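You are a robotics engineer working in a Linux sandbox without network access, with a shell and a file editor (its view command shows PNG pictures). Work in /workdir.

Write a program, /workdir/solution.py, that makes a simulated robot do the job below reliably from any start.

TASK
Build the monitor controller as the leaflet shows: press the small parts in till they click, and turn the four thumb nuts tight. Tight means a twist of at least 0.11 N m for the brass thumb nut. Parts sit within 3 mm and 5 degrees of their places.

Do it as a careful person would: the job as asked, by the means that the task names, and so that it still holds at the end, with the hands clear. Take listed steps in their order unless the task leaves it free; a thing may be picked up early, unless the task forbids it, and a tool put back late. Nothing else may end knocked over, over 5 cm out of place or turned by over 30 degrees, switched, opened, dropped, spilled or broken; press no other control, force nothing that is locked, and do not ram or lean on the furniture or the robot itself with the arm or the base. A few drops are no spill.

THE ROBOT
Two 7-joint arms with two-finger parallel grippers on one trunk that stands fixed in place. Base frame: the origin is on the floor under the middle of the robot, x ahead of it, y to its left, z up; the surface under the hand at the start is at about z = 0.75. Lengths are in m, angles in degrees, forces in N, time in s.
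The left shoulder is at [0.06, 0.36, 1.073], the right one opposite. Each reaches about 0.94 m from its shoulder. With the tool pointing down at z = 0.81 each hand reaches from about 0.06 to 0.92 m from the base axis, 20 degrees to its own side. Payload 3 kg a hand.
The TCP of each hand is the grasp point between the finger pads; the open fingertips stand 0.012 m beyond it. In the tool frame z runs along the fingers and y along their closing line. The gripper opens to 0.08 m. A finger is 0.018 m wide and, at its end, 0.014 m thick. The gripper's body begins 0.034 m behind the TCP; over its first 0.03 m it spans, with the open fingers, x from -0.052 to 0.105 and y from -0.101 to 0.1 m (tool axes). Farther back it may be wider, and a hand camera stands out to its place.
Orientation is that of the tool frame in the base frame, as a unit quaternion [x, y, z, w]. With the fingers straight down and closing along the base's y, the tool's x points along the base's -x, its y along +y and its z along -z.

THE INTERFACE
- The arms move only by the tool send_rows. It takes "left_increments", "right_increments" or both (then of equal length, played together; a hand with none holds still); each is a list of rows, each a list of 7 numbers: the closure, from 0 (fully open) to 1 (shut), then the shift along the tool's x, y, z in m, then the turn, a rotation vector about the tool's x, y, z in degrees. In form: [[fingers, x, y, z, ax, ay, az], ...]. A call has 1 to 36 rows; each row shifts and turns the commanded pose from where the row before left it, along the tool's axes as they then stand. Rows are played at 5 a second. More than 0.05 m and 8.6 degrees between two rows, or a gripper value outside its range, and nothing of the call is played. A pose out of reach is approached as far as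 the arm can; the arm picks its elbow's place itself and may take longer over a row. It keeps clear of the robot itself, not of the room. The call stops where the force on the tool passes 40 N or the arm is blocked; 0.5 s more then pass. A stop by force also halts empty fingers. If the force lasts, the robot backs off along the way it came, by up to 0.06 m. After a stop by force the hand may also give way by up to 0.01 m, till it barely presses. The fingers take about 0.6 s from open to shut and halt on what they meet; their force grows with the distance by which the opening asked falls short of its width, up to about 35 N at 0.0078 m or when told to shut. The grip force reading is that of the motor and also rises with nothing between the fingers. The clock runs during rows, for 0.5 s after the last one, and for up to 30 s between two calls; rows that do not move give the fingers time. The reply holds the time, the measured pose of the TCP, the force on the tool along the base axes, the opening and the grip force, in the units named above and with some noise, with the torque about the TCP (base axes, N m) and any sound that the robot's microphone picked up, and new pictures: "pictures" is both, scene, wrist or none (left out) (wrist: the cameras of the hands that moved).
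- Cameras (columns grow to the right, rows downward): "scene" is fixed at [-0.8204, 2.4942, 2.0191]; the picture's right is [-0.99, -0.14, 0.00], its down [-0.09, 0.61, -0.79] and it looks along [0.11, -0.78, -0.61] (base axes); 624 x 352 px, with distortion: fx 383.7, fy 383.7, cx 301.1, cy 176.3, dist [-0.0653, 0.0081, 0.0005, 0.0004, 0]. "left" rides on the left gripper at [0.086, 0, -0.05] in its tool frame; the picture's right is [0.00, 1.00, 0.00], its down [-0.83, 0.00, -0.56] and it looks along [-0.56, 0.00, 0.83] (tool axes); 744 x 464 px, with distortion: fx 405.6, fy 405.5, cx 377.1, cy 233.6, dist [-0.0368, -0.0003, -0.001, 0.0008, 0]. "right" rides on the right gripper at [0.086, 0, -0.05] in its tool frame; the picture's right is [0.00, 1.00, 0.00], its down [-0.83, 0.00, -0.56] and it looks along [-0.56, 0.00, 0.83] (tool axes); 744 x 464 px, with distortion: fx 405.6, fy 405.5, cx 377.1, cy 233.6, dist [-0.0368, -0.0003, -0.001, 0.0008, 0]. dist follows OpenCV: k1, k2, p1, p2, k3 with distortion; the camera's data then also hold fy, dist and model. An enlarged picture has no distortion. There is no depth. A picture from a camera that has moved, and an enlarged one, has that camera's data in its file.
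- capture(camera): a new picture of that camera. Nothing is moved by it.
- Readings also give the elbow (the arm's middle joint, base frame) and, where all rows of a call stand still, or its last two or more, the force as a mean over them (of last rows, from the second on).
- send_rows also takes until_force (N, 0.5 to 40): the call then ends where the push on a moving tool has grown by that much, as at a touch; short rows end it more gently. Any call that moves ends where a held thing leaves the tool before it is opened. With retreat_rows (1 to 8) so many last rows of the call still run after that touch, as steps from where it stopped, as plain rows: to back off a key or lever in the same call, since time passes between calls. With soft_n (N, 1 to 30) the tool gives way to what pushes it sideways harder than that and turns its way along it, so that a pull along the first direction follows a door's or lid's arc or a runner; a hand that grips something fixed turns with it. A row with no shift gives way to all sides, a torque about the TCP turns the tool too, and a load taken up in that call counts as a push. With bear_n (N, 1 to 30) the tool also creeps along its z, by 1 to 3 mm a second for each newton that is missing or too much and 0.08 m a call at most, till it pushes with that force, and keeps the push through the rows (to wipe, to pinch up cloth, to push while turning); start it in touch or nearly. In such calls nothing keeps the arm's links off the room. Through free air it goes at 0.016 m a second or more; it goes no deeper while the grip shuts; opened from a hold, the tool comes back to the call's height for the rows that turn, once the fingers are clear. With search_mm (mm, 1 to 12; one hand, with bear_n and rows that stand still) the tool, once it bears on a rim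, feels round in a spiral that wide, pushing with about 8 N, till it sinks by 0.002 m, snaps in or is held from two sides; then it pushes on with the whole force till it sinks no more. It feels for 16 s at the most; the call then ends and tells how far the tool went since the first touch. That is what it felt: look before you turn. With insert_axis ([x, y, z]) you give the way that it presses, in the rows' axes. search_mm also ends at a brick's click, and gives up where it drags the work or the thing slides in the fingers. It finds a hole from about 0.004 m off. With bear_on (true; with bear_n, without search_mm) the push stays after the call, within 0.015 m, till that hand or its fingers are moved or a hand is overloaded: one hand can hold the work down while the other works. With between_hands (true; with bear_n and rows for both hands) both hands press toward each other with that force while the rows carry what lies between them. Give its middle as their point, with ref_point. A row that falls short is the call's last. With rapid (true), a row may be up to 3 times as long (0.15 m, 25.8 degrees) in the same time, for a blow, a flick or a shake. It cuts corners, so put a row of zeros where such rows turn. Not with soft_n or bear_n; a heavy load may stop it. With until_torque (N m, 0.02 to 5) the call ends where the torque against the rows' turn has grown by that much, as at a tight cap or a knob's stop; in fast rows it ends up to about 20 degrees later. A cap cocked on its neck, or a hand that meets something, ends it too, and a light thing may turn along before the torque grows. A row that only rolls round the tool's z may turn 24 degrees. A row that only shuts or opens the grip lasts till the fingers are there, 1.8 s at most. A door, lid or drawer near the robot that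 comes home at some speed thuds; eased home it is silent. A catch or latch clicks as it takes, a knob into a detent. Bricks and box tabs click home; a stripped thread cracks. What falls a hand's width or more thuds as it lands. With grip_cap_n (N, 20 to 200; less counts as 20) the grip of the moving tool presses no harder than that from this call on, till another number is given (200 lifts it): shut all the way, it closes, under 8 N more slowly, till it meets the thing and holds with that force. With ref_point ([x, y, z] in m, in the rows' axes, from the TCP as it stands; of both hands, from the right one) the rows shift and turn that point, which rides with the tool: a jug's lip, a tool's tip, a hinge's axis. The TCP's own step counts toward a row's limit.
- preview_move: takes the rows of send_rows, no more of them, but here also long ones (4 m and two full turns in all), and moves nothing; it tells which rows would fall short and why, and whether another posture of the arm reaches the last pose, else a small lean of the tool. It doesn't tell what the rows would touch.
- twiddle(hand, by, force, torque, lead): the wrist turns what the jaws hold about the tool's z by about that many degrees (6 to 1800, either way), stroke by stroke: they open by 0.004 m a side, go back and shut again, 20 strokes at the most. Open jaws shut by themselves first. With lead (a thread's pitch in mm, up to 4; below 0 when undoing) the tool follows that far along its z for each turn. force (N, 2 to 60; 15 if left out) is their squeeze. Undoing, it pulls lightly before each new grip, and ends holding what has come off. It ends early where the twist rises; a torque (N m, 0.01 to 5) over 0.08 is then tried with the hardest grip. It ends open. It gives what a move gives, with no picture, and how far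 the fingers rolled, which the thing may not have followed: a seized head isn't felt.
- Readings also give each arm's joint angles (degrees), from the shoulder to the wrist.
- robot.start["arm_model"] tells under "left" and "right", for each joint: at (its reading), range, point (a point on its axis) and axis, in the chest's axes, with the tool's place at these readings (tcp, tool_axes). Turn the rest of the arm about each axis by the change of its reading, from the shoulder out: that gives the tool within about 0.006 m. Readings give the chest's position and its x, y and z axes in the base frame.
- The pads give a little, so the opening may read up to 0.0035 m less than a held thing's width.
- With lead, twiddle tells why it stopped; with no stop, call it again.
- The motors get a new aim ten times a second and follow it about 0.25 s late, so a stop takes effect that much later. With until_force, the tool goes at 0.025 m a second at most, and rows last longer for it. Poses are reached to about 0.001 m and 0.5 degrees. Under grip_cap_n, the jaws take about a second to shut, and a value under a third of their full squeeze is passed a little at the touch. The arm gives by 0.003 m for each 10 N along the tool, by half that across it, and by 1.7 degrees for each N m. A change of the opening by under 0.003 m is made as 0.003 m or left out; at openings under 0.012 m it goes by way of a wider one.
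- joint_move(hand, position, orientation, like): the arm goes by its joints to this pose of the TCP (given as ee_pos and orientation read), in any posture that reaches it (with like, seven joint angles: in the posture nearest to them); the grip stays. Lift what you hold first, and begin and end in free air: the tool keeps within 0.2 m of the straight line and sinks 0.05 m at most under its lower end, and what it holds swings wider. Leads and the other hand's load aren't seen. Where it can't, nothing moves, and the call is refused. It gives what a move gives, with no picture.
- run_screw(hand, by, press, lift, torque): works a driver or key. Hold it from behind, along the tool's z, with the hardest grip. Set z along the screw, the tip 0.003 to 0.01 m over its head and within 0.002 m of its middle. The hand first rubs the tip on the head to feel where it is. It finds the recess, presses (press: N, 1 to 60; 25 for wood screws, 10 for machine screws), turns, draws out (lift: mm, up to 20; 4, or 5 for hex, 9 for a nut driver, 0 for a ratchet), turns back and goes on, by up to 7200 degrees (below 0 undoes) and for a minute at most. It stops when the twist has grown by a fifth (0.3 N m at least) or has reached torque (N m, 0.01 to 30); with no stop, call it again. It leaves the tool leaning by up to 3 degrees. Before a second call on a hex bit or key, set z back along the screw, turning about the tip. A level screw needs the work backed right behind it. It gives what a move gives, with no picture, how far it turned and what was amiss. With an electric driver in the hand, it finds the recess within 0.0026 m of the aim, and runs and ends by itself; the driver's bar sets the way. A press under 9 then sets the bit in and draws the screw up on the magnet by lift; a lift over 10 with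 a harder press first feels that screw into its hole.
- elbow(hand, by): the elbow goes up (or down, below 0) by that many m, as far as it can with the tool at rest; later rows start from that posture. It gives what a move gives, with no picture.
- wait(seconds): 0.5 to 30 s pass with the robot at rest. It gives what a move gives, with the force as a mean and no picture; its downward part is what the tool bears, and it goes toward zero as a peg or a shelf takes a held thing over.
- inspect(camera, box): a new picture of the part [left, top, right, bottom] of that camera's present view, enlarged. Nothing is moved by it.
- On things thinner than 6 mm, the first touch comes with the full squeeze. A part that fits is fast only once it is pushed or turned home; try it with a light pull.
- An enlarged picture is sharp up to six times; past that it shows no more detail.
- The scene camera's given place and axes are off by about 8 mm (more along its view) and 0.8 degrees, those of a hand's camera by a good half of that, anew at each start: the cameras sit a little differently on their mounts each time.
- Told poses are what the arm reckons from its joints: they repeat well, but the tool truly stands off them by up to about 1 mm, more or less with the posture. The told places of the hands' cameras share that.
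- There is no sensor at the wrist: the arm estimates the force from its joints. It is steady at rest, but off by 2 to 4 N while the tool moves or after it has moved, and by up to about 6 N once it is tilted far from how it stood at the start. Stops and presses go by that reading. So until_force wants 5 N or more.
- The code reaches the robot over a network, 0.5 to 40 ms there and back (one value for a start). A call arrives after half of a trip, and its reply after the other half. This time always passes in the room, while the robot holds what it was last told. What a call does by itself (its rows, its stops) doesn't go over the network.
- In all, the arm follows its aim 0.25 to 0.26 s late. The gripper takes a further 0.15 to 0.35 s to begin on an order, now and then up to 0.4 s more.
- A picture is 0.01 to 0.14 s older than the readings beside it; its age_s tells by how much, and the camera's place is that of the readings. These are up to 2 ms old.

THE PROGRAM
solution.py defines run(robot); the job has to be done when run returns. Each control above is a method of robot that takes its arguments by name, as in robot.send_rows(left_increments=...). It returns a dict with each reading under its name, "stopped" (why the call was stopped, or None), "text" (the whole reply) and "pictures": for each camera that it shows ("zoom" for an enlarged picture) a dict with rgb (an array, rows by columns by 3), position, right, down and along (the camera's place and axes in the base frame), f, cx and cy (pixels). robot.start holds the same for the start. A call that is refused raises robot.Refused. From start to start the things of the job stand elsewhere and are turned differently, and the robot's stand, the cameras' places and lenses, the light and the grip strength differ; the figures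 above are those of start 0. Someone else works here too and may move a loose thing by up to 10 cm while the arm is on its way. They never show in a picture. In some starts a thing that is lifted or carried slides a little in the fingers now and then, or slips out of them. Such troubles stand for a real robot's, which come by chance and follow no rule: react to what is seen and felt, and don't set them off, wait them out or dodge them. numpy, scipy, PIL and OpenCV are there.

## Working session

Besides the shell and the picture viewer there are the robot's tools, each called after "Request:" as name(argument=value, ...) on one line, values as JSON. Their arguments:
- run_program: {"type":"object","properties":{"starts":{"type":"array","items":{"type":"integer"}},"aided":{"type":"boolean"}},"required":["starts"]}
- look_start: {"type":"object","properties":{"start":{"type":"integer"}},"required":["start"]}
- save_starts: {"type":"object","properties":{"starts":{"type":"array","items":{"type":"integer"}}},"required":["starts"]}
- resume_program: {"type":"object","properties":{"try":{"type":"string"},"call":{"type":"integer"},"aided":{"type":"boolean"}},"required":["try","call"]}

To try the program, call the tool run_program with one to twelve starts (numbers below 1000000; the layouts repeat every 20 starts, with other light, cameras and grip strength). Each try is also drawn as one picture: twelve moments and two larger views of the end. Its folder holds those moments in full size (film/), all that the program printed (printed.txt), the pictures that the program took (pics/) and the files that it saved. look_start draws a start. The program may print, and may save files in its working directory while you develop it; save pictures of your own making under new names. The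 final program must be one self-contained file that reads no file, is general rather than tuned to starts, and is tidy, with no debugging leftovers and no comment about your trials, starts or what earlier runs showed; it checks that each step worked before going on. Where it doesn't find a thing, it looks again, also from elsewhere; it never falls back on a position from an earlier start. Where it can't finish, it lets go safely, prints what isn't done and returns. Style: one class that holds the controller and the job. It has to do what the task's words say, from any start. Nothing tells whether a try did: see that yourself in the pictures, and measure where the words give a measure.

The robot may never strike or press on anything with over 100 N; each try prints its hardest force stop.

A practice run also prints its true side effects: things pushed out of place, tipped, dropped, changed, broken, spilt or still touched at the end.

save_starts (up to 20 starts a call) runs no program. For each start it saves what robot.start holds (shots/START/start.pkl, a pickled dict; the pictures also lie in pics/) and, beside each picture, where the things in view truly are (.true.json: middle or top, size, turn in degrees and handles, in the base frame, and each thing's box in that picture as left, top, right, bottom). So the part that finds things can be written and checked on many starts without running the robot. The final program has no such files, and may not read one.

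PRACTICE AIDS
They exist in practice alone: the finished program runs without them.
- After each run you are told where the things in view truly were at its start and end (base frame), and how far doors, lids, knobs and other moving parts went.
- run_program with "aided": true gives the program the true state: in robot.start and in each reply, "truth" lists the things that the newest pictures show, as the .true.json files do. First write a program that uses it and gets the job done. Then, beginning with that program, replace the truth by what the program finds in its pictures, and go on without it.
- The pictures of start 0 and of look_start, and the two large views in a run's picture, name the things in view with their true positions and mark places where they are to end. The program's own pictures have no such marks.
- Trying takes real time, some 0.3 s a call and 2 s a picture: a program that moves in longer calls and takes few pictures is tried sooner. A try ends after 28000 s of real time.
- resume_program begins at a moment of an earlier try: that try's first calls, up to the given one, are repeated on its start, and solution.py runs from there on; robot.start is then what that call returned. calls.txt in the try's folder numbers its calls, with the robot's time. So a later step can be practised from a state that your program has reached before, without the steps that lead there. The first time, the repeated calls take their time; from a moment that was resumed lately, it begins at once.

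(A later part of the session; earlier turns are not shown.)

Request:
run_program(starts=[142,144,145,147,150,151,153,154,158,159], aided=true)

```text
start 142: the program ran to its end; ended at 1681 s after 837 calls; force stops 0; side effects: none; picture: runs/066_start142/film.png
truly, at the start (base frame, m): steel controller base middle [0.661, 0.007, 0.784], turned -143.0 degrees; green controller board middle [0.501, 0.186, 0.764], turned 107.0 degrees; white spacer middle [0.593, 0.313, 0.771], turned -121.0 degrees; white spacer middle [0.748, 0.232, 0.771], turned -90.0 degrees; white spacer middle [0.524, 0.082, 0.771], turned 180.0 degrees; white spacer middle [0.718, 0.143, 0.771], turned -156.0 degrees; clear cover middle [0.666, 0.21, 0.767], turned -90.0 degrees; black heat sink middle [0.637, -0.113, 0.766], turned 166.0 degrees; red firmware module middle [0.612, -0.279, 0.76], turned 124.0 degrees; blue audio module middle [0.721, -0.18, 0.76], turned 155.0 degrees; yellow voltage jumper middle [0.768, -0.188, 0.761], turned 81.0 degrees; brass thumb nut middle [0.668, -0.246, 0.763], turned 0.0 degrees; brass thumb nut middle [0.551, -0.247, 0.763], turned -96.0 degrees; brass thumb nut middle [0.582, -0.19, 0.763], turned -166.0 degrees; blue kit board middle [0.648, -0.005, 0.758], turned -90.0 degrees; leaflet middle [0.94, -0.001, 0.883], turned -87.0 degrees
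truly, at the end (base frame, m): steel controller base middle [0.661, 0.006, 0.784], turned -143.0 degrees; green controller board middle [0.661, 0.006, 0.779], turned 37.0 degrees; white spacer middle [0.598, -0.015, 0.788], turned -125.0 degrees; white spacer middle [0.625, -0.05, 0.788], turned -114.0 degrees; white spacer middle [0.698, 0.062, 0.788], turned 135.0 degrees; white spacer middle [0.725, 0.026, 0.788], turned -165.0 degrees; clear cover middle [0.661, 0.006, 0.803], turned -143.0 degrees; black heat sink middle [0.65, 0.002, 0.784], turned -143.0 degrees; blue audio module middle [0.675, 0.021, 0.786], turned -143.0 degrees; orange fuse middle [0.702, 0.042, 0.784], turned 36.0 degrees; yellow voltage jumper middle [0.683, 0.048, 0.786], turned 37.0 degrees; brass thumb nut middle [0.698, 0.062, 0.811], turned 153.0 degrees; brass thumb nut middle [0.724, 0.027, 0.811], turned -114.0 degrees; yellow cloth middle [0.904, 0.422, 0.772], its own corners [[0.794, 0.391, 0.751], [0.918, 0.385, 0.751], [0.948, 0.502, 0.751], [0.875, 0.368, 0.772]], 18% lying open
truly, parts that move: spares box lid flap turns from 90 (shut) to 0 (open) degrees: 0 at the start, 0 to 0 on the way, 0 at the end
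327 Trouble with the jumper: the jumper has moved
 837 END built 15 of 15 sim 1681.2 real 2250

start 144: the program ran to its end; ended at 2254 s after 1151 calls; force stops 1, the hardest at 40 N; side effects: none; picture: runs/066_start144/film.png
truly, at the start (base frame, m): steel controller base middle [0.698, -0.055, 0.784], turned -90.0 degrees; green controller board middle [0.564, 0.036, 0.764], turned -68.0 degrees; white spacer middle [0.784, 0.312, 0.764], turned 116.0 degrees; white spacer middle [0.717, 0.338, 0.764], turned 157.0 degrees; white spacer middle [0.871, 0.115, 0.764], turned -6.0 degrees; white spacer middle [0.781, -0.092, 0.771], turned 37.0 degrees; clear cover middle [0.716, 0.16, 0.767], turned -90.0 degrees; black heat sink middle [0.865, -0.247, 0.763], turned 3.0 degrees; red firmware module middle [0.788, -0.274, 0.76], turned -24.0 degrees; blue audio module middle [0.662, -0.367, 0.76], turned 106.0 degrees; orange fuse middle [0.763, -0.13, 0.76], turned -98.0 degrees; yellow voltage jumper middle [0.642, -0.274, 0.761], turned -34.0 degrees; brass thumb nut middle [0.828, -0.123, 0.763], turned -13.0 degrees; brass thumb nut middle [0.728, -0.339, 0.763], turned -103.0 degrees; brass thumb nut middle [0.641, -0.233, 0.763], turned -10.0 degrees; brass thumb nut middle [0.816, -0.323, 0.763], turned -37.0 degrees
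truly, at the end (base frame, m): steel controller base middle [0.695, -0.054, 0.784], turned -91.0 degrees; green controller board middle [0.694, -0.054, 0.779], turned -91.0 degrees; white spacer middle [0.672, -0.117, 0.788], turned 24.0 degrees; white spacer middle [0.715, -0.118, 0.788], turned 115.0 degrees; white spacer middle [0.717, 0.008, 0.788], turned -83.0 degrees; white spacer middle [0.673, 0.009, 0.788], turned 81.0 degrees; clear cover middle [0.694, -0.055, 0.803], turned -91.0 degrees; black heat sink middle [0.698, -0.042, 0.784], turned 89.0 degrees; red firmware module middle [0.699, -0.008, 0.786], turned 90.0 degrees; blue audio module middle [0.697, -0.074, 0.786], turned 89.0 degrees; orange fuse middle [0.698, -0.108, 0.784], turned 89.0 degrees; yellow voltage jumper middle [0.714, -0.097, 0.786], turned 89.0 degrees; brass thumb nut middle [0.716, -0.118, 0.811], turned -113.0 degrees; brass thumb nut middle [0.672, -0.117, 0.811], turned -51.0 degrees; blue kit board middle [0.698, -0.055, 0.758], turned -90.0 degrees
93 Trouble with the heat sink: the heat sink can't be put in as it is held
422 Trouble with the fuse: the fuse isn't home
496 Trouble with the fuse: the fuse isn't home
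711 Trouble with the spacer: stopped in row 5 (left hand): the held thing left the tool; the commanded pose is now
1151 END built 15 of 15 sim 2254.4 real 2889

start 145: the program ran to its end; ended at 2048 s after 1024 calls; force stops 0; side effects: none; picture: runs/066_start145/film.png
truly, at the start (base frame, m): steel controller base middle [0.569, 0.055, 0.784], turned 47.0 degrees; green controller board middle [0.513, 0.26, 0.772], turned -90.0 degrees; white spacer middle [0.66, 0.406, 0.764], turned 140.0 degrees; white spacer middle [0.666, 0.326, 0.771], turned 144.0 degrees; white spacer middle [0.552, -0.062, 0.771], turned 157.0 degrees; white spacer middle [0.703, 0.158, 0.771], turned -76.0 degrees; clear cover middle [0.616, 0.26, 0.767], turned -90.0 degrees; black heat sink middle [0.729, 0.105, 0.766], turned -168.0 degrees; red firmware module middle [0.559, -0.221, 0.76], turned -41.0 degrees; blue audio module middle [0.545, -0.114, 0.76], turned 56.0 degrees; orange fuse middle [0.459, -0.082, 0.76], turned -116.0 degrees; yellow voltage jumper middle [0.703, -0.228, 0.761], turned -75.0 degrees; brass thumb nut middle [0.713, -0.082, 0.763], turned -136.0 degrees; brass thumb nut middle [0.733, -0.179, 0.763], turned -45.0 degrees; brass thumb nut middle [0.735, -0.23, 0.763], turned -113.0 degrees; brass thumb nut middle [0.634, -0.178, 0.763], turned -168.0 degrees
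truly, at the end (base frame, m): steel controller base middle [0.567, 0.056, 0.784], turned 45.0 degrees; green controller board middle [0.566, 0.055, 0.779], turned -135.0 degrees; white spacer middle [0.538, -0.004, 0.788], turned 78.0 degrees; white spacer middle [0.596, 0.115, 0.788], turned 128.0 degrees; white spacer middle [0.506, 0.026, 0.788], turned -160.0 degrees; white spacer middle [0.627, 0.085, 0.788], turned -56.0 degrees; clear cover middle [0.567, 0.056, 0.803], turned -135.0 degrees; black heat sink middle [0.577, 0.061, 0.784], turned 45.0 degrees; blue audio module middle [0.554, 0.039, 0.786], turned 44.0 degrees; orange fuse middle [0.531, 0.014, 0.784], turned 44.0 degrees; yellow voltage jumper middle [0.55, 0.011, 0.786], turned 45.0 degrees; brass thumb nut middle [0.627, 0.084, 0.811], turned -154.0 degrees; brass thumb nut middle [0.537, -0.004, 0.811], turned 161.0 degrees; yellow cloth middle [0.854, 0.472, 0.772], its own corners [[0.744, 0.441, 0.751], [0.867, 0.436, 0.751], [0.898, 0.553, 0.751], [0.825, 0.418, 0.772]], 18% lying open; blue kit board middle [0.598, 0.045, 0.758], turned -90.0 degrees
56 Trouble with the board: stopped in row 5 (left hand): the held thing left the tool; the commanded pose is now 
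487 Trouble with the spacer: stopped in row 9 (left hand): the held thing left the tool; the commanded pose is now
704 Trouble with the nut: stopped in row 4 (right hand): the held thing left the tool; the commanded pose is now t
750 Trouble with the nut: stopped in row 5 (right hand): the held thing left the tool; the commanded pose is now t
1024 END built 15 of 15 sim 2048.4 real 2626

start 147: the program ran to its end; ended at 1721 s after 860 calls; force stops 0; side effects: none; picture: runs/066_start147/film.png
truly, at the start (base frame, m): steel controller base middle [0.599, -0.001, 0.784], turned -90.0 degrees; green controller board middle [0.481, 0.002, 0.764], turned -115.0 degrees; white spacer middle [0.619, 0.417, 0.764], turned -129.0 degrees; white spacer middle [0.566, 0.427, 0.764], turned -112.0 degrees; white spacer middle [0.746, 0.258, 0.771], turned 70.0 degrees; white spacer middle [0.658, 0.138, 0.771], turned 43.0 degrees; clear cover middle [0.616, 0.26, 0.767], turned -90.0 degrees; black heat sink middle [0.486, 0.115, 0.766], turned 43.0 degrees; red firmware module middle [0.499, -0.271, 0.76], turned -26.0 degrees; blue audio module middle [0.626, -0.124, 0.76], turned 161.0 degrees; orange fuse middle [0.731, 0.042, 0.76], turned 44.0 degrees; yellow voltage jumper middle [0.494, -0.185, 0.761], turned 29.0 degrees; brass thumb nut middle [0.755, -0.154, 0.763], turned 131.0 degrees; brass thumb nut middle [0.535, -0.199, 0.763], turned 12.0 degrees; brass thumb nut middle [0.643, -0.195, 0.763], turned -15.0 degrees; brass thumb nut middle [0.69, -0.266, 0.763], turned -117.0 degrees
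truly, at the end (base frame, m): steel controller base middle [0.591, 0.011, 0.784], turned -91.0 degrees; green controller board middle [0.59, 0.011, 0.779], turned -91.0 degrees; white spacer middle [0.612, -0.054, 0.788], turned -167.0 degrees; white spacer middle [0.568, -0.053, 0.788], turned 147.0 degrees; white spacer middle [0.615, 0.073, 0.788], turned 14.0 degrees; white spacer middle [0.571, 0.074, 0.788], turned 36.0 degrees; clear cover middle [0.591, 0.011, 0.803], turned -91.0 degrees; black heat sink middle [0.594, 0.023, 0.784], turned 89.0 degrees; blue audio module middle [0.593, -0.009, 0.786], turned 89.0 degrees; orange fuse middle [0.593, -0.043, 0.784], turned -91.0 degrees; yellow voltage jumper middle [0.61, -0.032, 0.786], turned 89.0 degrees; brass thumb nut middle [0.612, -0.053, 0.811], turned 122.0 degrees; brass thumb nut middle [0.568, -0.052, 0.811], turned -117.0 degrees; yellow cloth middle [0.854, 0.472, 0.772], its own corners [[0.744, 0.441, 0.751], [0.867, 0.436, 0.751], [0.898, 0.553, 0.751], [0.825, 0.418, 0.772]], 18% lying open; blue kit board middle [0.598, 0.045, 0.758], turned -90.0 degrees
 860 END built 15 of 15 sim 1721.1 real 2331

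start 150: the program ran to its end; ended at 1927 s after 947 calls; force stops 0; side effects: none; picture: runs/066_start150/film.png
truly, at the start (base frame, m): steel controller base middle [0.642, 0.127, 0.784], turned 32.0 degrees; green controller board middle [0.579, 0.312, 0.77], turned -89.0 degrees; white spacer middle [0.664, 0.322, 0.771], turned -130.0 degrees; white spacer middle [0.718, 0.451, 0.764], turned -145.0 degrees; white spacer middle [0.872, 0.203, 0.756], turned 90.0 degrees; white spacer middle [0.773, 0.114, 0.771], turned 32.0 degrees; clear cover middle [0.716, 0.31, 0.767], turned -90.0 degrees; black heat sink middle [0.515, -0.101, 0.759], turned 68.0 degrees; red firmware module middle [0.696, -0.068, 0.76], turned -120.0 degrees; blue audio module middle [0.784, -0.091, 0.76], turned -6.0 degrees; orange fuse middle [0.823, 0.095, 0.76], turned 94.0 degrees; yellow voltage jumper middle [0.813, -0.112, 0.761], turned 141.0 degrees; brass thumb nut middle [0.843, 0.059, 0.763], turned 111.0 degrees; brass thumb nut middle [0.644, -0.108, 0.763], turned 53.0 degrees; brass thumb nut middle [0.759, -0.174, 0.763], turned 85.0 degrees; brass thumb nut middle [0.665, -0.218, 0.763], turned -9.0 degrees
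truly, at the end (base frame, m): steel controller base middle [0.636, 0.125, 0.784], turned 31.0 degrees; green controller board middle [0.636, 0.125, 0.779], turned -149.0 degrees; white spacer middle [0.679, 0.176, 0.788], turned -139.0 degrees; white spacer middle [0.571, 0.111, 0.788], turned 174.0 degrees; white spacer middle [0.594, 0.073, 0.788], turned -81.0 degrees; white spacer middle [0.702, 0.138, 0.788], turned 33.0 degrees; clear cover middle [0.637, 0.125, 0.803], turned -149.0 degrees; black heat sink middle [0.647, 0.128, 0.784], turned 31.0 degrees; red firmware module middle [0.677, 0.145, 0.786], turned 31.0 degrees; blue audio module middle [0.62, 0.112, 0.786], turned 31.0 degrees; orange fuse middle [0.591, 0.094, 0.784], turned 31.0 degrees; yellow voltage jumper middle [0.61, 0.085, 0.786], turned 31.0 degrees; brass thumb nut middle [0.594, 0.073, 0.811], turned 78.0 degrees; brass thumb nut middle [0.571, 0.111, 0.811], turned 66.0 degrees; blue kit board middle [0.698, 0.095, 0.758], turned -90.0 degrees
 947 END built 15 of 15 sim 1926.9 real 2552

start 151: the program ran to its end; ended at 1979 s after 960 calls; force stops 0; side effects: none; picture: runs/066_start151/film.png
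truly, at the start (base frame, m): steel controller base middle [0.606, 0.064, 0.784], turned 80.0 degrees; green controller board middle [0.466, 0.141, 0.764], turned -56.0 degrees; white spacer middle [0.616, 0.425, 0.764], turned -176.0 degrees; white spacer middle [0.698, 0.378, 0.771], turned 150.0 degrees; white spacer middle [0.748, 0.069, 0.771], turned -70.0 degrees; white spacer middle [0.668, 0.21, 0.771], turned -109.0 degrees; clear cover middle [0.616, 0.31, 0.767], turned -90.0 degrees; red firmware module middle [0.587, -0.192, 0.76], turned 1.0 degrees; blue audio module middle [0.733, -0.145, 0.76], turned 85.0 degrees; orange fuse middle [0.739, -0.007, 0.76], turned -85.0 degrees; brass thumb nut middle [0.712, 0.082, 0.763], turned -81.0 degrees; brass thumb nut middle [0.631, -0.218, 0.763], turned -113.0 degrees; brass thumb nut middle [0.616, -0.119, 0.763], turned -33.0 degrees; blue kit board middle [0.598, 0.095, 0.758], turned -90.0 degrees
truly, at the end (base frame, m): steel controller base middle [0.598, 0.063, 0.784], turned 76.0 degrees; green controller board middle [0.597, 0.063, 0.779], turned -104.0 degrees; white spacer middle [0.561, 0.007, 0.788], turned -170.0 degrees; white spacer middle [0.591, 0.13, 0.788], turned 127.0 degrees; white spacer middle [0.604, -0.004, 0.788], turned -128.0 degrees; white spacer middle [0.635, 0.119, 0.788], turned -176.0 degrees; clear cover middle [0.598, 0.063, 0.803], turned -104.0 degrees; blue audio module middle [0.595, 0.043, 0.786], turned 76.0 degrees; orange fuse middle [0.588, 0.01, 0.784], turned 76.0 degrees; yellow voltage jumper middle [0.607, 0.017, 0.786], turned 75.0 degrees; brass thumb nut middle [0.561, 0.007, 0.811], turned -128.0 degrees; brass thumb nut middle [0.604,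 -0.003, 0.811], turned 60.0 degrees; yellow cloth middle [0.854, 0.522, 0.772], its own corners [[0.744, 0.491, 0.751], [0.867, 0.486, 0.751], [0.898, 0.603, 0.751], [0.825, 0.468, 0.772]], 18% lying open; blue kit board middle [0.598, 0.095, 0.758], turned -90.0 degrees
534 Trouble with the spacer: the spacer isn't where it was seen
581 Trouble with the spacer: the fingers shut to 0.0 mm on the spacer
616 Trouble with the spacer: the spacer isn't where it was seen
784 Trouble with the nut: the nut has moved
 960 END built 15 of 15 sim 1979.0 real 2736

start 153: the program ran to its end; ended at 1703 s after 834 calls; force stops 0; side effects: none; picture: runs/066_start153/film.png
truly, at the start (base frame, m): steel controller base middle [0.669, 0.069, 0.784], turned -99.0 degrees; green controller board middle [0.529, 0.255, 0.77], turned 58.0 degrees; white spacer middle [0.686, 0.41, 0.764], turned 93.0 degrees; white spacer middle [0.635, 0.403, 0.764], turned -105.0 degrees; white spacer middle [0.763, 0.054, 0.771], turned -103.0 degrees; white spacer middle [0.748, 0.19, 0.771], turned -90.0 degrees; clear cover middle [0.666, 0.26, 0.767], turned -90.0 degrees; black heat sink middle [0.497, -0.107, 0.766], turned -124.0 degrees; red firmware module middle [0.68, -0.252, 0.76], turned 81.0 degrees; blue audio module middle [0.539, -0.199, 0.76], turned -100.0 degrees; orange fuse middle [0.555, 0.08, 0.76], turned 124.0 degrees; yellow voltage jumper middle [0.709, -0.233, 0.761], turned -61.0 degrees; brass thumb nut middle [0.582, 0.127, 0.763], turned -16.0 degrees; brass thumb nut middle [0.61, -0.214, 0.763], turned 153.0 degrees; brass thumb nut middle [0.788, -0.143, 0.763], turned -29.0 degrees; brass thumb nut middle [0.771, -0.229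, 0.763], turned -35.0 degrees
truly, at the end (base frame, m): steel controller base middle [0.667, 0.069, 0.784], turned -100.0 degrees; green controller board middle [0.667, 0.07, 0.779], turned 79.0 degrees; white spacer middle [0.7, 0.127, 0.788], turned 87.0 degrees; white spacer middle [0.657, 0.135, 0.788], turned -138.0 degrees; white spacer middle [0.634, 0.011, 0.788], turned -140.0 degrees; white spacer middle [0.677, 0.003, 0.788], turned -91.0 degrees; clear cover middle [0.667, 0.069, 0.803], turned -101.0 degrees; blue audio module middle [0.667, 0.09, 0.786], turned -101.0 degrees; orange fuse middle [0.673, 0.124, 0.784], turned 79.0 degrees; yellow voltage jumper middle [0.654, 0.116, 0.786], turned 80.0 degrees; brass thumb nut middle [0.677, 0.003, 0.811], turned -58.0 degrees; brass thumb nut middle [0.657, 0.135, 0.811], turned -30.0 degrees; yellow cloth middle [0.904, 0.472, 0.772], its own corners [[0.794, 0.441, 0.751], [0.918, 0.435, 0.751], [0.948, 0.552, 0.751], [0.875, 0.418, 0.772]], 18% lying open; blue kit board middle [0.648, 0.045, 0.758], turned -90.0 degrees
 834 END built 15 of 15 sim 1703.4 real 2312

start 154: the program ran to its end; ended at 1791 s after 880 calls; force stops 0; side effects: none; picture: runs/066_start154/film.png
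truly, at the start (base frame, m): steel controller base middle [0.621, 0.025, 0.784], turned 36.0 degrees; green controller board middle [0.446, 0.155, 0.764], turned 126.0 degrees; white spacer middle [0.539, 0.41, 0.764], turned 90.0 degrees; white spacer middle [0.47, 0.35, 0.771], turned -97.0 degrees; white spacer middle [0.688, 0.165, 0.771], turned 12.0 degrees; white spacer middle [0.58, 0.142, 0.771], turned 45.0 degrees; clear cover middle [0.566, 0.26, 0.767], turned -90.0 degrees; black heat sink middle [0.503, -0.1, 0.766], turned 38.0 degrees; red firmware module middle [0.666, -0.256, 0.76], turned 148.0 degrees; blue audio module middle [0.621, -0.205, 0.76], turned -37.0 degrees; orange fuse middle [0.409, -0.102, 0.76], turned 18.0 degrees; yellow voltage jumper middle [0.571, -0.266, 0.761], turned -42.0 degrees; brass thumb nut middle [0.486, -0.033, 0.763], turned 121.0 degrees; brass thumb nut middle [0.687, -0.12, 0.763], turned 51.0 degrees; brass thumb nut middle [0.574, -0.119, 0.763], turned -55.0 degrees; brass thumb nut middle [0.449, -0.187, 0.763], turned -131.0 degrees
truly, at the end (base frame, m): steel controller base middle [0.617, 0.033, 0.784], turned 33.0 degrees; green controller board middle [0.616, 0.033, 0.779], turned 33.0 degrees; white spacer middle [0.658, 0.086, 0.788], turned 4.0 degrees; white spacer middle [0.682, 0.049, 0.788], turned -124.0 degrees; white spacer middle [0.552, 0.016, 0.788], turned -5.0 degrees; white spacer middle [0.576, -0.02, 0.788], turned 34.0 degrees; clear cover middle [0.617, 0.033, 0.803], turned -146.0 degrees; black heat sink middle [0.605, 0.029, 0.784], turned 33.0 degrees; blue audio module middle [0.631, 0.046, 0.786], turned -147.0 degrees; orange fuse middle [0.659, 0.065, 0.784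], turned 33.0 degrees; yellow voltage jumper middle [0.641, 0.073, 0.786], turned 33.0 degrees; brass thumb nut middle [0.576, -0.02, 0.811], turned 102.0 degrees; brass thumb nut middle [0.681, 0.05, 0.811], turned 77.0 degrees; brass thumb nut middle [0.657, 0.086, 0.811], turned -67.0 degrees; yellow cloth middle [0.804, 0.472, 0.772], its own corners [[0.694, 0.441, 0.751], [0.817, 0.436, 0.751], [0.848, 0.553, 0.751], [0.775, 0.418, 0.772]], 18% lying open; blue kit board middle [0.548, 0.045, 0.758], turned -90.0 degrees
172 Trouble with the blue module: the blue module has moved
 880 END built 15 of 15 sim 1790.5 real 2321

start 158: the program ran to its end; ended at 1794 s after 885 calls; force stops 0; side effects: none; picture: runs/066_start158/film.png
truly, at the start (base frame, m): steel controller base middle [0.57, 0.086, 0.784], turned 87.0 degrees; green controller board middle [0.495, 0.299, 0.772], turned -150.0 degrees; white spacer middle [0.728, 0.389, 0.771], turned -74.0 degrees; white spacer middle [0.643, 0.447, 0.764], turned -38.0 degrees; white spacer middle [0.698, 0.005, 0.771], turned -8.0 degrees; white spacer middle [0.683, 0.12, 0.771], turned 87.0 degrees; clear cover middle [0.621, 0.302, 0.767], turned -91.0 degrees; black heat sink middle [0.728, 0.166, 0.766], turned 92.0 degrees; red firmware module middle [0.698, -0.196, 0.76], turned 158.0 degrees; blue audio module middle [0.606, -0.161, 0.76], turned 162.0 degrees; orange fuse middle [0.741, 0.122, 0.76], turned -103.0 degrees; brass thumb nut middle [0.428, 0.092, 0.758], turned 90.0 degrees; brass thumb nut middle [0.628, -0.098, 0.763], turned 139.0 degrees; brass thumb nut middle [0.711, -0.118, 0.763], turned 150.0 degrees; blue kit board middle [0.599, 0.088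, 0.758], turned -91.0 degrees; leaflet middle [0.888, 0.095, 0.883], turned -90.0 degrees
truly, at the end (base frame, m): steel controller base middle [0.566, 0.087, 0.784], turned 88.0 degrees; green controller board middle [0.567, 0.086, 0.779], turned 88.0 degrees; white spacer middle [0.542, 0.025, 0.788], turned -128.0 degrees; white spacer middle [0.547, 0.151, 0.788], turned -74.0 degrees; white spacer middle [0.59, 0.149, 0.788], turned 38.0 degrees; white spacer middle [0.586, 0.024, 0.788], turned 79.0 degrees; clear cover middle [0.566, 0.087, 0.803], turned -92.0 degrees; black heat sink middle [0.563, 0.075, 0.784], turned 88.0 degrees; blue audio module middle [0.564, 0.106, 0.786], turned -92.0 degrees; orange fuse middle [0.564, 0.141, 0.784], turned 88.0 degrees; yellow voltage jumper middle [0.548, 0.13, 0.786], turned 88.0 degrees; brass thumb nut middle [0.546, 0.15, 0.811], turned 19.0 degrees; brass thumb nut middle [0.542, 0.025, 0.811], turned 128.0 degrees; brass thumb nut middle [0.59, 0.149, 0.811], turned 134.0 degrees; yellow cloth middle [0.854, 0.522, 0.772], its own corners [[0.744, 0.491, 0.751], [0.868, 0.485, 0.751], [0.898, 0.602, 0.751], [0.825, 0.468, 0.772]], 18% lying open; blue kit board middle [0.599, 0.088, 0.758], turned -91.0 degrees
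359 Trouble with the jumper: the jumper has moved
 885 END built 15 of 15 sim 1793.6 real 2463

start 159: the program ran to its end; ended at 1741 s after 869 calls; force stops 0; side effects: none; picture: runs/066_start159/film.png
truly, at the start (base frame, m): steel controller base middle [0.622, -0.029, 0.784], turned -126.0 degrees; green controller board middle [0.515, 0.184, 0.768], turned 111.0 degrees; white spacer middle [0.775, 0.217, 0.771], turned -170.0 degrees; white spacer middle [0.724, 0.229, 0.771], turned 93.0 degrees; white spacer middle [0.803, 0.073, 0.771], turned -32.0 degrees; white spacer middle [0.719, 0.084, 0.771], turned -179.0 degrees; clear cover middle [0.666, 0.21, 0.767], turned -90.0 degrees; black heat sink middle [0.737, -0.082, 0.766], turned 179.0 degrees; red firmware module middle [0.598, -0.312, 0.76], turned -128.0 degrees; blue audio module middle [0.762, -0.259, 0.76], turned 69.0 degrees; orange fuse middle [0.779, -0.07, 0.76], turned 94.0 degrees; yellow voltage jumper middle [0.718, -0.166, 0.761], turned 64.0 degrees; brass thumb nut middle [0.478, -0.098, 0.756], turned 160.0 degrees; brass thumb nut middle [0.521, -0.22, 0.763], turned -51.0 degrees; brass thumb nut middle [0.639, -0.273, 0.763], turned -143.0 degrees; brass thumb nut middle [0.679, -0.284, 0.763], turned 140.0 degrees
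truly, at the end (base frame, m): steel controller base middle [0.62, -0.03, 0.784], turned -127.0 degrees; green controller board middle [0.621, -0.03, 0.779], turned 53.0 degrees; white spacer middle [0.566, -0.068, 0.788], turned -148.0 degrees; white spacer middle [0.601, -0.094, 0.788], turned 75.0 degrees; white spacer middle [0.676, 0.007, 0.788], turned -59.0 degrees; white spacer middle [0.641, 0.033, 0.788], turned 137.0 degrees; clear cover middle [0.621, -0.03, 0.803], turned -127.0 degrees; black heat sink middle [0.611, -0.038, 0.784], turned -127.0 degrees; blue audio module middle [0.631, -0.012, 0.787], turned -127.0 degrees; orange fuse middle [0.65, 0.015, 0.784], turned 52.0 degrees; yellow voltage jumper middle [0.63, 0.016, 0.786], turned 52.0 degrees; brass thumb nut middle [0.676, 0.007, 0.811], turned -143.0 degrees; brass thumb nut middle [0.64, 0.033, 0.811], turned -41.0 degrees; yellow cloth middle [0.904, 0.422, 0.772], its own corners [[0.794, 0.391, 0.751], [0.917, 0.386, 0.751], [0.948, 0.503, 0.751], [0.875, 0.368, 0.772]], 18% lying open
139 Trouble with the blue module: stopped in row 5 (right hand): the held thing left the tool; the commanded pose 
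 869 END built 15 of 15 sim 1740.7 real 2351
```

```bash
cd /workdir; awk '$1>=355 && $1<=560' runs/066_start144/log.txt | cut -c1-200
```

```text
 355 hand_over fuse 0.65 (638.1,80.9,888.5 y-0.0 t52.8) moved [0.2, -0.2, 1.2] [0.4, 0.3, -0.2] truth[0.6, -0.6, -0.2] y180.0 t53
 355 hand_over fuse 0.64 (637.2,81.3,889.6 y-0.5 t53.2) moved [-0.6, 0.2, 2.2] [0.1, 0.7, -0.5] truth[1.4, -1.0, -1.2] y180.0 t53
 361 insert left width 5.2
 372 sight_load fuse 0.43 (636.5,-107.9,832.2 y-90.3 t0.7) moved [-0.1, 0.4, 0.1] [-0.1, 0.9, 0.2] truth[-0.5, -0.9, -0.6] y90.0 t2
 373 sight_work board 0.6 (697.5,-55.4,773.6 y-90.3 t0.0) moved [0.9, -1.7, 0.0] [-0.0, -0.0, -0.5] truth[-0.5, 0.4, -0.0] y-90.0 t0
 376 sight_load fuse 0.37 (701.3,-109.2,790.4 y-90.3 t0.5) moved [-0.1, 0.1, 0.1] [-0.1, 0.0, -0.1] truth[-0.2, -0.8, -0.7] y90.0 t2
 377 sight_work board 0.62 (697.3,-55.1,773.6 y-90.3 t0.0) moved [-0.3, 0.3, 0.0] [0.0, -0.0, 0.0] truth[-0.3, 0.1, -0.0] y-90.0 t0
 379 feel insert touch left [0.8, -0.6, 8.1] F [-0.2, -3.3, 2.2] h 6.1
 386 push 32 0 calls 7 [-1.1, 1.5, 3.1] (702,-100,798 y-90 lean9) h -0.7
 387   in (702,-100,798 y-90 lean9) False
 388 press
 398 feel press touch left [1.3, 0.1, 8.3] F [-1.2, -1.0, -0.1] 
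 405 push 33 0 calls 7 [-2.1, -3.8, 3.0] (701,-107,810 y-0 lean0) 
 408 feel press touch left [0.5, -0.5, 8.3] F [-1.5, -0.9, -0.1] 
 416 push 38 3 calls 8 [-2.5, -1.4, 3.7] (702,-110,810 y-0 lean0) 
 421 sight_work board 0.53 (696.8,-53.7,773.6 y-90.0 t0.0) moved [-0.5, 1.4, -0.0] [-0.0, -0.0, 0.3] truth[0.2, -0.3, 0.0] y-90.0 t0
 422 confirm fuse 0.28 (700.8,-107.7,776.2 y-90.0 t0.1) moved [0.0, 0.0, 1.9] [-0.0, 0.1, 0.0] truth[0.1, 1.7, 0.4] y91.0 t16
 422 !! Trouble with the fuse: the fuse isn't home
 451 stock 36 s (696.7,-53.7,757.0 y-90.0 t0.0) cover[716,160,766]0.47 nut[641,-233,762]0.78 spacer[781,-92,771]0.78 spacer[872,115,764]0.74 nut[728,-339,762]0.72 jumper[642,-275,761]0.70 nut[816,-323
 451 ===== fuse 5 sim 664.5 real 934
 457 study fuse 0.51 (701.3,-108.3,776.7 y91.2 t15.8) moved [0.0, 0.0, -0.0] [0.0, 0.0, 0.0] truth[-0.3, -0.3, 0.3] y91.0 t16
 458 press
 469 feel press touch left [0.4, -0.0, 7.7] F [-0.5, -1.0, 1.1] 
 476 push 33 0 calls 7 [-3.8, -3.8, 5.4] (704,-107,810 y180 lean1) 
 479 feel press touch left [0.4, -0.9, 8.0] F [-1.5, -1.1, -0.5] 
 488 push 38 3 calls 9 [-1.4, -1.2, 4.9] (704,-107,810 y180 lean1) 
 495 sight_work board 0.51 (698.1,-53.9,773.6 y-89.5 t0.0) moved [1.3, -0.2, -0.0] [-0.0, -0.0, 0.5] truth[-0.1, -0.1, 0.0] y-90.0 t0
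 496 confirm fuse 0.25 (702.5,-107.8,775.9 y-89.6 t0.1) moved [-0.0, 0.0, 1.6] [-0.1, -0.1, -0.1] truth[0.5, 1.8, 1.8] y92.0 t16
 496 !! Trouble with the fuse: the fuse isn't home
 527 stock 41 s (697.9,-54.2,757.0 y-89.7 t0.0) cover[716,160,766]0.47 spacer[781,-92,771]0.78 nut[641,-233,763]0.77 nut[728,-339,763]0.73 spacer[872,115,764]0.72 nut[816,-323,763]0.72 nut[828,-123,76
 527 ===== fuse 5 sim 790.0 real 1079
 533 study fuse 0.53 (702.9,-108.4,776.6 y91.7 t15.4) moved [-0.0, -0.0, 0.0] [-0.0, -0.0, 0.0] truth[-0.3, -0.1, 1.4] y92.0 t16
 534 press
 542 feel press touch left [1.1, 0.0, 8.2] F [-1.2, 0.2, 1.5] 
 549 push 33 0 calls 7 [-5.7, -0.2, 5.2] (705,-108,810 y90 lean1) 
 552 feel press touch left [-0.1, 0.1, 8.0] F [-0.1, -1.9, 0.6] 
 557 heard snap
 558 push 38 3 calls 6 [-0.9, -0.5, -0.7] (701,-109,806 y90 lean0) 
 559 ===== jumper 6 sim 868.8 real 1138
```

```bash
cd /workdir; awk '$1>=520 && $1<=665' runs/066_start151/log.txt | cut -c1-330; echo; awk '$1>=185 && $1<=260' runs/066_start159/log.txt | grep -v "sight_\|study" | cut -c1-200; echo; awk '$1>=80 && $1<=100' runs/066_start144/log.txt | cut -c1-200
```

```text
 520 feel insert free left [-0.8, -0.1, 1.9] F [0.2, -1.0, 5.3] h -0.1
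 521   in (572,5,801 y-26 lean0) False
 526 sight_work base 0.53 (605.1,62.9,757.0 y-100.5 t0.0) moved [-0.4, -0.4, 0.0] [-0.0, -0.0, -0.2] truth[-0.1, 0.1, -0.0] y80.0 t0
 527 confirm spacer 0.44 (572.0,4.9,772.8 y-100.5 t0.1) moved [-0.1, -0.0, -0.8] [-0.1, -0.0, -0.0] truth[-1.0, 0.1, 1.2] y-167.0 t0
 527 ===== spacer 10 sim 741.8 real 967
 534 study spacer 0.34 (396.4,109.1,753.8 y90.0 t76.0) moved [0.0, -0.0, 0.1] [0.0, -1.3, -0.1] truth[185.0, 20.9, 30.8] y130.0 t0
 534 !! Trouble with the spacer: the spacer isn't where it was seen
 565 stock 68 s (605.2,62.7,757.0 y-100.8 t0.0) cover[618,311,763]0.45 nut[631,-219,763]0.74 nut[616,-120,762]0.73 nut[712,81,762]0.70 nut[490,-146,763]0.59 spacer[410,205,756]0.47
 565 ===== spacer 10 sim 785.1 real 1065
 574 study spacer 0.38 (404.2,180.4,750.4 y179.9 t90.1) moved [-0.0, -0.1, 0.0] [0.0, -0.1, 0.0] truth[190.8, -64.4, 37.6] y130.0 t0
 574 take spacer left (404,203,764 y-90 lean0) cost 7.1 touch 48 room 4.0
 578 take spacer 0.37 (404.6,180.4,756.1 y-180.0 t90.1) moved [0.5, -0.0, 0.0] [-0.0, -0.0, 0.0] truth[190.4, -64.4, 31.9] y130.0 t0
 581 !! Trouble with the spacer: the fingers shut to 0.0 mm on the spacer
 610 stock 60 s (605.1,62.5,757.0 y-100.9 t0.0) cover[618,311,763]0.45 nut[631,-218,763]0.76 nut[713,81,762]0.72 nut[490,-146,762]0.71 nut[616,-119,762]0.64 spacer[483,-183,816]0.45
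 610 ===== spacer 10 sim 878.2 real 1179
 616 study spacer 0.24 (468.0,-177.0,821.0 y75.9 t87.5) moved [-0.3, -0.1, 0.9] [4.3, -3.2, 3.2] truth[89.4, 185.4, -33.6] y-167.0 t0
 616 !! Trouble with the spacer: the spacer isn't where it was seen
 643 stock 60 s (605.3,62.2,757.0 y-100.9 t0.0) cover[618,311,763]0.46 nut[631,-219,763]0.75 nut[490,-147,762]0.71 nut[713,81,762]0.69 nut[616,-120,762]0.66 spacer[749,68,771]0.61
 643 ===== spacer 10 sim 945.3 real 1274
 653 study spacer 0.57 (747.5,69.3,758.0 y7.0 t0.3) moved [-0.0, 0.0, 0.1] [-0.0, 0.0, -0.2] truth[0.4, -0.3, -1.0] y-70.0 t0
 653 take spacer left (748,69,788 y-31 lean0) cost 5.6 touch 12 room 8
 657 take spacer 0.59 (748.1,69.0,756.8 y44.4 t0.2) moved [0.5, -0.3, 0.1] [-0.1, -0.0, -0.0] truth[-0.1, 0.0, 0.2] y-70.0 t0
 660   held 11.2 of 12.1 miss [-0.4, 0.0, -0.0]
 662 sight_load spacer 0.43 (748.8,69.4,781.9 y-30.8 t0.4) moved [-0.0, 0.2, -0.1] [-0.5, 0.1, -0.0] truth[0.2, 0.7, 0.1] y-70.0 t1
 662 insert left width 11.2

 187 take blue module 0.65 (596.2,92.9,760.0 y-13.8 t89.8) moved [-0.8, 0.6, -0.0] [-0.1, 0.0, -0.1] truth[0.2, -0.4, -0.1] y166.0 t90
 190   held 19.8 of 20.8 miss [0.2, 0.0, 0.4]
 202 hand_over blue module 0.5 (589.2,98.5,887.1 y-20.7 t64.5) moved [0.2, -0.1, 0.6] [0.3, 0.7, 0.1] truth[-0.8, 0.2, -0.8] y159.0 t64
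 202 hand_over blue module 0.51 (589.5,97.9,886.8 y-21.3 t64.1) moved [0.7, -0.8, 0.4] [0.6, 0.5, -0.4] truth[-1.3, 0.8, -0.7] y159.0 t64
 208 insert left width 5.0
 223 feel insert touch left [-0.1, 0.2, 7.2] F [0.7, 0.8, 1.1] h 5.2
 225 heard snap
 226 push 32 0 calls 3 [2.2, 0.2, 0.5] (631,-13,804 y54 lean1) h 2.2
 227   in (632,-14,804 y54 lean1) True
 228 ===== red module 4 sim 339.3 real 533
 238 take red module right (603,-316,770 y142 lean0) cost 7.6 touch 30 room 2.4
 246 take red module 0.56 (606.0,-318.4,760.0 y52.0 t89.8) moved [-0.3, 0.1, 0.0] [-0.1, -0.1, -0.4] truth[0.5, -0.3, -0.1] y-128.0 t90
 249   held 14.8 of 15.8 miss [-0.7, 0.0, 0.3]

  84 study heat sink 0.36 (864.9,-246.6,750.1 y-177.4 t0.8) moved [-0.0, -0.0, 0.0] [0.2, 0.6, -0.0] truth[-0.0, -0.3, 4.5] y3.0 t31
  84 take heat sink right (863,-247,773 y3 lean11) cost 6.0 touch 59 room 4.2
  88 take heat sink 0.31 (864.7,-246.9,750.2 y-177.4 t0.8) moved [-0.2, -0.3, -0.0] [0.0, 0.0, 0.1] truth[0.2, -0.1, 4.5] y3.0 t31
  91   held 21.6 of 21.8 miss [0.3, 0.0, 0.2]
  93 sight_load heat sink 0.22 (864.7,-246.8,774.9 y2.8 t1.0) moved [-0.1, -0.0, -0.1] [-0.0, 0.1, -0.0] truth[0.2, -0.1, 4.8] y3.0 t31
  93 sight_load heat sink 0.26 (864.4,-246.9,778.7 y3.0 t0.9) moved [-0.5, -0.1, -3.9] [-0.4, -0.5, -0.2] truth[0.5, -0.0, 0.9] y3.0 t31
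  93 sight_load heat sink 0.31 (865.7,-246.8,777.5 y2.8 t5.2) moved [-0.7, -0.0, -2.6] [-0.1, -5.9, 0.0] truth[0.0, -0.1, 2.2] y3.0 t31
  93 insert right width 21.6
  93 !! Trouble with the heat sink: the heat sink can't be put in as it is held
  99 feel set_down touch left [0.0, -0.0, 5.3] F [-0.7, -1.3, -0.6] 
```

```bash
cd /workdir; cat src/10_shapes.py src/15_parts.py
```

```text
# Shapes: each thing is a few convex solids, each of one paint.

MAT_COLOUR = np.array([62, 92, 125])
COLOURS = [  # paint, then its hue, saturation and value in a picture that is balanced on the mat
    ("mat", (188, 216.5), (0.22, 2), (14, 999)),
    ("green", (85, 155), (0.14, 2), (20, 999)),
    ("brass", (30, 50), (0.45, 2), (14, 999)),
    ("brass", (45, 78), (0.3, 2), (14, 999)),
    ("red", (-32, 11), (0.48, 2), (20, 999)),
    ("blue", (216.5, 245), (0.33, 2), (14, 999)),
    ("orange", (12, 30), (0.55, 2), (45, 999)),
    ("orange", (11, 29), (0.31, 2), (165, 999)),
    ("yellow", (36, 55), (0.5, 2), (25, 999)),
    ("yellow", (36, 66), (0.42, 2), (150, 999)),
    ("black", (-99, 999), (-1, 2), (-99, 47)),
    ("black", (-99, 999), (-1, 0.22), (-99, 72)),
    ("white", (-99, 70), (-1, 0.42), (66, 999)),
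    ("white", (-99, 999), (-1, 0.15), (66, 999)),
    ("pink", (-18, 14), (0.17, 0.5), (55, 999)),
]
PAINTS = [*dict.fromkeys(colour[0] for colour in COLOURS), "light", "dark"]


def solid(paint, foot, top, rounded=False, smooth=False):
    """The convex solid between two polygons that run anticlockwise.

    The upright edges of a rounded solid, and all edges of a smooth one, show only in its outline.
    """
    foot, top = np.asarray(foot, float), np.asarray(top, float)
    after = np.roll(np.arange(len(foot)), -1)
    sides = unit(np.cross(foot[after] - foot, top - foot))
    up = unit(np.cross(foot[1] - foot[0], foot[2] - foot[1]))
    edges, faces = [], []
    for i, j in enumerate(after):
        edges += [(foot[i], foot[j], sides[i], -up, smooth), (top[i], top[j], sides[i], up, smooth),
                  (foot[j], top[j], sides[i], sides[j], smooth or rounded)]
        faces += [(foot[i], foot[j], top[j]), (foot[i], top[j], top[i]),
                  (top[i], top[j], top.mean(0)), (foot[j], foot[i], foot.mean(0))]
    normals = np.vstack([sides, up, -up])
    offsets = (normals * np.vstack([foot, top[0], foot[0]])).sum(1)
    return Record(paint=PAINTS.index(paint), corners=np.vstack([foot, top]), edges=edges,
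                  faces=np.array(faces), planes=np.c_[normals, offsets])


def block(paint, size, z, at=(0, 0), top_size=None, top_at=None, smooth=False):
    square = np.array([[-0.5, -0.5], [0.5, -0.5], [0.5, 0.5], [-0.5, 0.5]])
    return solid(paint, np.c_[square * size + at, [z[0]] * 4],
                 np.c_[square * (top_size or size) + (top_at or at), [z[1]] * 4], smooth=smooth)


def rod(paint, diameter, z, at=(0, 0), sides=24):
    angles = np.arange(sides) * 2 * np.pi / sides
    ring = np.c_[np.cos(angles), np.sin(angles)] * diameter / 2 + at
    return solid(paint, np.c_[ring, [z[0]] * sides], np.c_[ring, [z[1]] * sides], rounded=sides > 6)


def shape(pitch, *solids, sheer=0.05):
    """Joins solids, with samples about a pitch apart along their edges and twice that on their faces.

    The solids hide only what lies deeper than sheer behind them.
    """
    corners = np.vstack([one.corners for one in solids])
    form = Record(planes=np.vstack([one.planes for one in solids]), sheer=sheer, paint=solids[0].paint,
                  firsts=np.cumsum([0] + [len(one.planes) for one in solids[:-1]]), corners=corners,
                  middle=(corners.min(0) + corners.max(0)) / 2, size=np.ptp(corners, axis=0))
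    rows = []
    for one in solids:
        for start, end, left, right, smooth in one.edges:
            count = int(norm(end - start) / pitch + 0.5) or int(norm(end - start) > 0.4)
            rows += [[*(start + (end - start) * (k + 0.5) / count), *unit(end - start), *left, *right, smooth,
                      one.paint] for k in range(count)]
    rows = np.array(rows)
    form.edge = Record(point=rows[:, :3], along=rows[:, 3:6], left=rows[:, 6:9], right=rows[:, 9:12],
                       smooth=rows[:, 12] > 0, paint=rows[:, 13].astype(int))
    form.frame = np.vstack([corners, form.edge.point])
    faces = np.vstack([one.faces for one in solids])
    paints = np.concatenate([[one.paint] * len(one.faces) for one in solids])
    spans = np.cross(faces[:, 1] - faces[:, 0], faces[:, 2] - faces[:, 0])
    tally = np.cumsum(norm(spans)) / 2
    chosen = np.searchsorted(tally, np.arange(pitch ** 2, tally[-1], 2 * pitch ** 2))
    points = (faces[chosen] * np.random.default_rng(0).dirichlet(np.ones(3), len(chosen))[..., None]).sum(1)
    outer = distance(form, np.eye(4), points + unit(spans[chosen]) * 0.02) > 0
    form.skin = Record(point=points[outer], normal=unit(spans[chosen])[outer], paint=paints[chosen][outer])
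    return form


def hides(form, pose, eye, points):
    """Whether a shape lies between the eye and each of the points."""
    back = inverse(pose)
    planes = form.planes.astype(np.float32)
    start = np.float32(apply(back, points)) @ planes[:, :3].T - planes[:, 3] + form.sheer
    slope = np.float32(apply(back, eye)) @ planes[:, :3].T - planes[:, 3] + form.sheer - start
    crossing = -start / np.where(slope == 0, 1e-9, slope)
    enter = np.maximum.reduceat(np.where(slope < 0, crossing, 0), form.firsts, axis=1)
    leave = np.minimum.reduceat(np.where(slope >= 0, crossing, 1), form.firsts, axis=1)
    return (enter < leave).any(1)


def distance(form, pose, points):
    """About how far each point lies outside a shape; below 0 it lies inside."""
    beyond = apply(inverse(pose), points) @ form.planes[:, :3].T - form.planes[:, 3]
    return np.maximum.reduceat(beyond, form.firsts, axis=1).min(1)


def gap(form, pose, other, other_pose):
    """About how much room there is between two shapes, up to 8."""
    least = 8
    for (a, a_pose), (b, b_pose) in permutations([(form, pose), (other, other_pose)]):
        points = apply(inverse(a_pose) @ b_pose, b.frame)
        points = points[(abs(points - a.middle) < a.size / 2 + 8).all(1)]
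        least = distance(a, np.eye(4), points).min(initial=least) if len(points) else least
    return least


# The kit. A part's z points up as it is built in; a small part's origin is the middle of its underside.

STUDS = list(product((-63, 63), (-22, 22)))
BOARD_TOP = 16.6
EITHER_WAY = [np.eye(4), turn(z=180)]
CUBE_WAYS = np.array([turn(*way) for way in Rotation.create_group("O").as_rotvec(degrees=True)])
ANY_WAY = [turn(z=angle) for angle in range(0, 360, 15)]


def module_shape(paint, width):
    return shape(1, block(paint, (width - 0.2, 5.9), (5.7, 21.6)), block("brass", (width - 4.9, 2.4), (0, 5.7)),
                 block("black", (0.61 * width - 3, 0.2), (11.6, 17.8), (0, -3.1)))


def bore(diameter, z, at=(0, 0), paint="dark"):
    return rod(paint, diameter, (z, z + 0.03), at, sides=12)


FORMS = {
    "base": shape(
        3, block("white", (168.6, 83), (7.3, 7.8)), block("black", (130, 44), (0, 7.3)),
        *[rod("brass", 9, (7.8, 15), at, sides=6) for at in STUDS],
        *[rod("white", 4, (15, 54), at, sides=10) for at in STUDS]),
    "board": shape(
        2.5, block("green", (139.7, 57.7), (-1.6, 0)), block("white", (26.5, 26.5), (0, 5), (-12, 3)),
        block("black", (21.5, 21.5), (5, 5.03), (-12, 3), smooth=True),
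        block("black", (15.9, 7.2), (0, 7), (-46, 4)), block("white", (21, 7.4), (0, 7), (20, 3)),
        block("orange", (19.4, 6.6), (0, 7), (54, 4)), block("green", (10.9, 8.9), (0, 7), (42.5, 20.5)),
        block("blue", (30.7, 10.7), (0, 12.4), (-26, -23.5)), block("white", (14.2, 10.5), (0, 6), (6, -23.5)),
        block("black", (8.6, 12.6), (0, 10.8), (34, -22.5)),
        *[bore(9.6, 0, at, "brass") for at in STUDS], *[bore(5.1, 0.03, at) for at in STUDS]),
    "heat sink": shape(
        1.5, block("black", (21.8, 21.8), (0, 2.7), smooth=True),
        *[block(paint, (1.08, 21.8), z, ((k - 3.5) * 2.96, 0), smooth=True)
          for k in range(8) for paint, z in (("black", (2.7, 16.7)), ("light", (16.7, 16.73)))]),
    "red module": module_shape("red", 16),
    "blue module": module_shape("blue", 21),
    "fuse": shape(1, block("orange", (18.9, 4.9), (6.3, 16.7)), block("orange", (19.5, 5.8), (16.7, 18.7)),
                  *[block("white", (5.3, 1.2), (0, 6.3), (x, 0)) for x in (-4.6, 4.6)]),
    "jumper": shape(1, block("yellow", (10, 8.4), (5.7, 21.8), top_size=(11, 6.2)),
                    block("black", (6.9, 4.8), (0, 5.7))),
    "spacer": shape(2, rod("white", 12.1, (0.3, 27.7)), bore(5, 27.3), bore(5, 0.7), sheer=0.8),
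    "cover": shape(2.5, block("dark", (146, 58), (0, 3), smooth=True),
                   *[bore(5.3, 1.5, at, "mat") for at in STUDS], sheer=2),
    "nut": shape(2, rod("brass", 18.5, (5.5, 11.3)), rod("brass", 9, (0.2, 5.5)), bore(4.6, 11.3), bore(4.4, 0.5),
                 sheer=0.8),
}
ROUND = ("spacer", "nut")
LARGE = ("base", "board", "cover")
TWINS = {
    "base": EITHER_WAY, "board": [np.eye(4)], "heat sink": EITHER_WAY, "red module": [np.eye(4)],
    "blue module": [np.eye(4)], "fuse": EITHER_WAY, "jumper": EITHER_WAY, "nut": ANY_WAY,
    "spacer": ANY_WAY + [way @ shift(z=28) @ turn(x=180) for way in ANY_WAY],
    "cover": EITHER_WAY + [way @ shift(z=3) @ turn(x=180) for way in EITHER_WAY],
}
HEAT_SINK_HULL = shape(1.5, block("black", (21.8, 21.8), (0, 16.7), smooth=True))
BASE_FOOT = shape(10, block("white", (168.6, 83), (-7, 7.8)))
MAT_FORM = shape(10, block("mat", (320, 640), (-7, 0)))
BENCH_EDGE = -200  # the near one, in the frame of the mat
LEAFLET_FORM = shape(10, block("white", (3, 420), (0, 297), smooth=True))
LEAFLET_ON_MAT = shift(190, 0, -7) @ turn(y=27)
MAT_FITTINGS = [  # bars, holders and pins, in the frame of the mat
    shape(3, *[block("pink", (40, 8), (0, 8), at) for at in product((17.5, -86), (180, 250))]),
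    shape(3, block("pink", (16, 30), (0, 8), (-21, -145)), block("pink", (20, 22), (0, 8), (-21, -210)),
          block("pink", (17, 26), (0, 8), (-96, -210)), block("pink", (17, 31), (0, 8), (-96, -275))),
    shape(2, *[rod("white", 3, (0, 8), (98.5, y), sides=6) for y in (144, 190, 236, 282)]),
    shape(2, *[rod("white", 3, (0, 5), (69, y), sides=6) for y in (-140, -188, -236, -284)]),
]
USUAL_UP = {"red module": (0, -1, 0), "blue module": (0, -1, 0), "fuse": (0, 1, 0), "jumper": (0, 1, 0)}


def stage(name, at, depth, clicks=False):
    """A part's seat in the frame of the base, and how far above it the part meets its guide."""
    return Record(name=name, seat=shift(*at), depth=depth, clicks=clicks)


STAGES = [
    stage("board", (0, 0, BOARD_TOP), 39),
    stage("heat sink", (-12, 3, BOARD_TOP + 2), 3.7, clicks=True),
    stage("blue module", (20, 3, BOARD_TOP + 1.4), 5.6, clicks=True),
    stage("red module", (-46, 4, BOARD_TOP + 1.4), 5.6, clicks=True),
    stage("fuse", (54, 4, BOARD_TOP + 0.7), 6.3, clicks=True),
    stage("jumper", (42.5, 20.5, BOARD_TOP + 1.3), 5.7, clicks=True),
    *[stage("spacer", (*stud, BOARD_TOP), 37.4) for stud in STUDS],
    stage("cover", (0, 0, BOARD_TOP + 28), 9.4),
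    *[stage("nut", (*stud, BOARD_TOP + 31), 6.4) for stud in STUDS],
]
TRIES = [(0, 0), (0, 0), (0.8, 0), (-0.8, 0), (0, 0.7), (0, -0.7), (1.6, 0), (-1.6, 0)]
PITCH = 0.7
TWIST = 0.22
```

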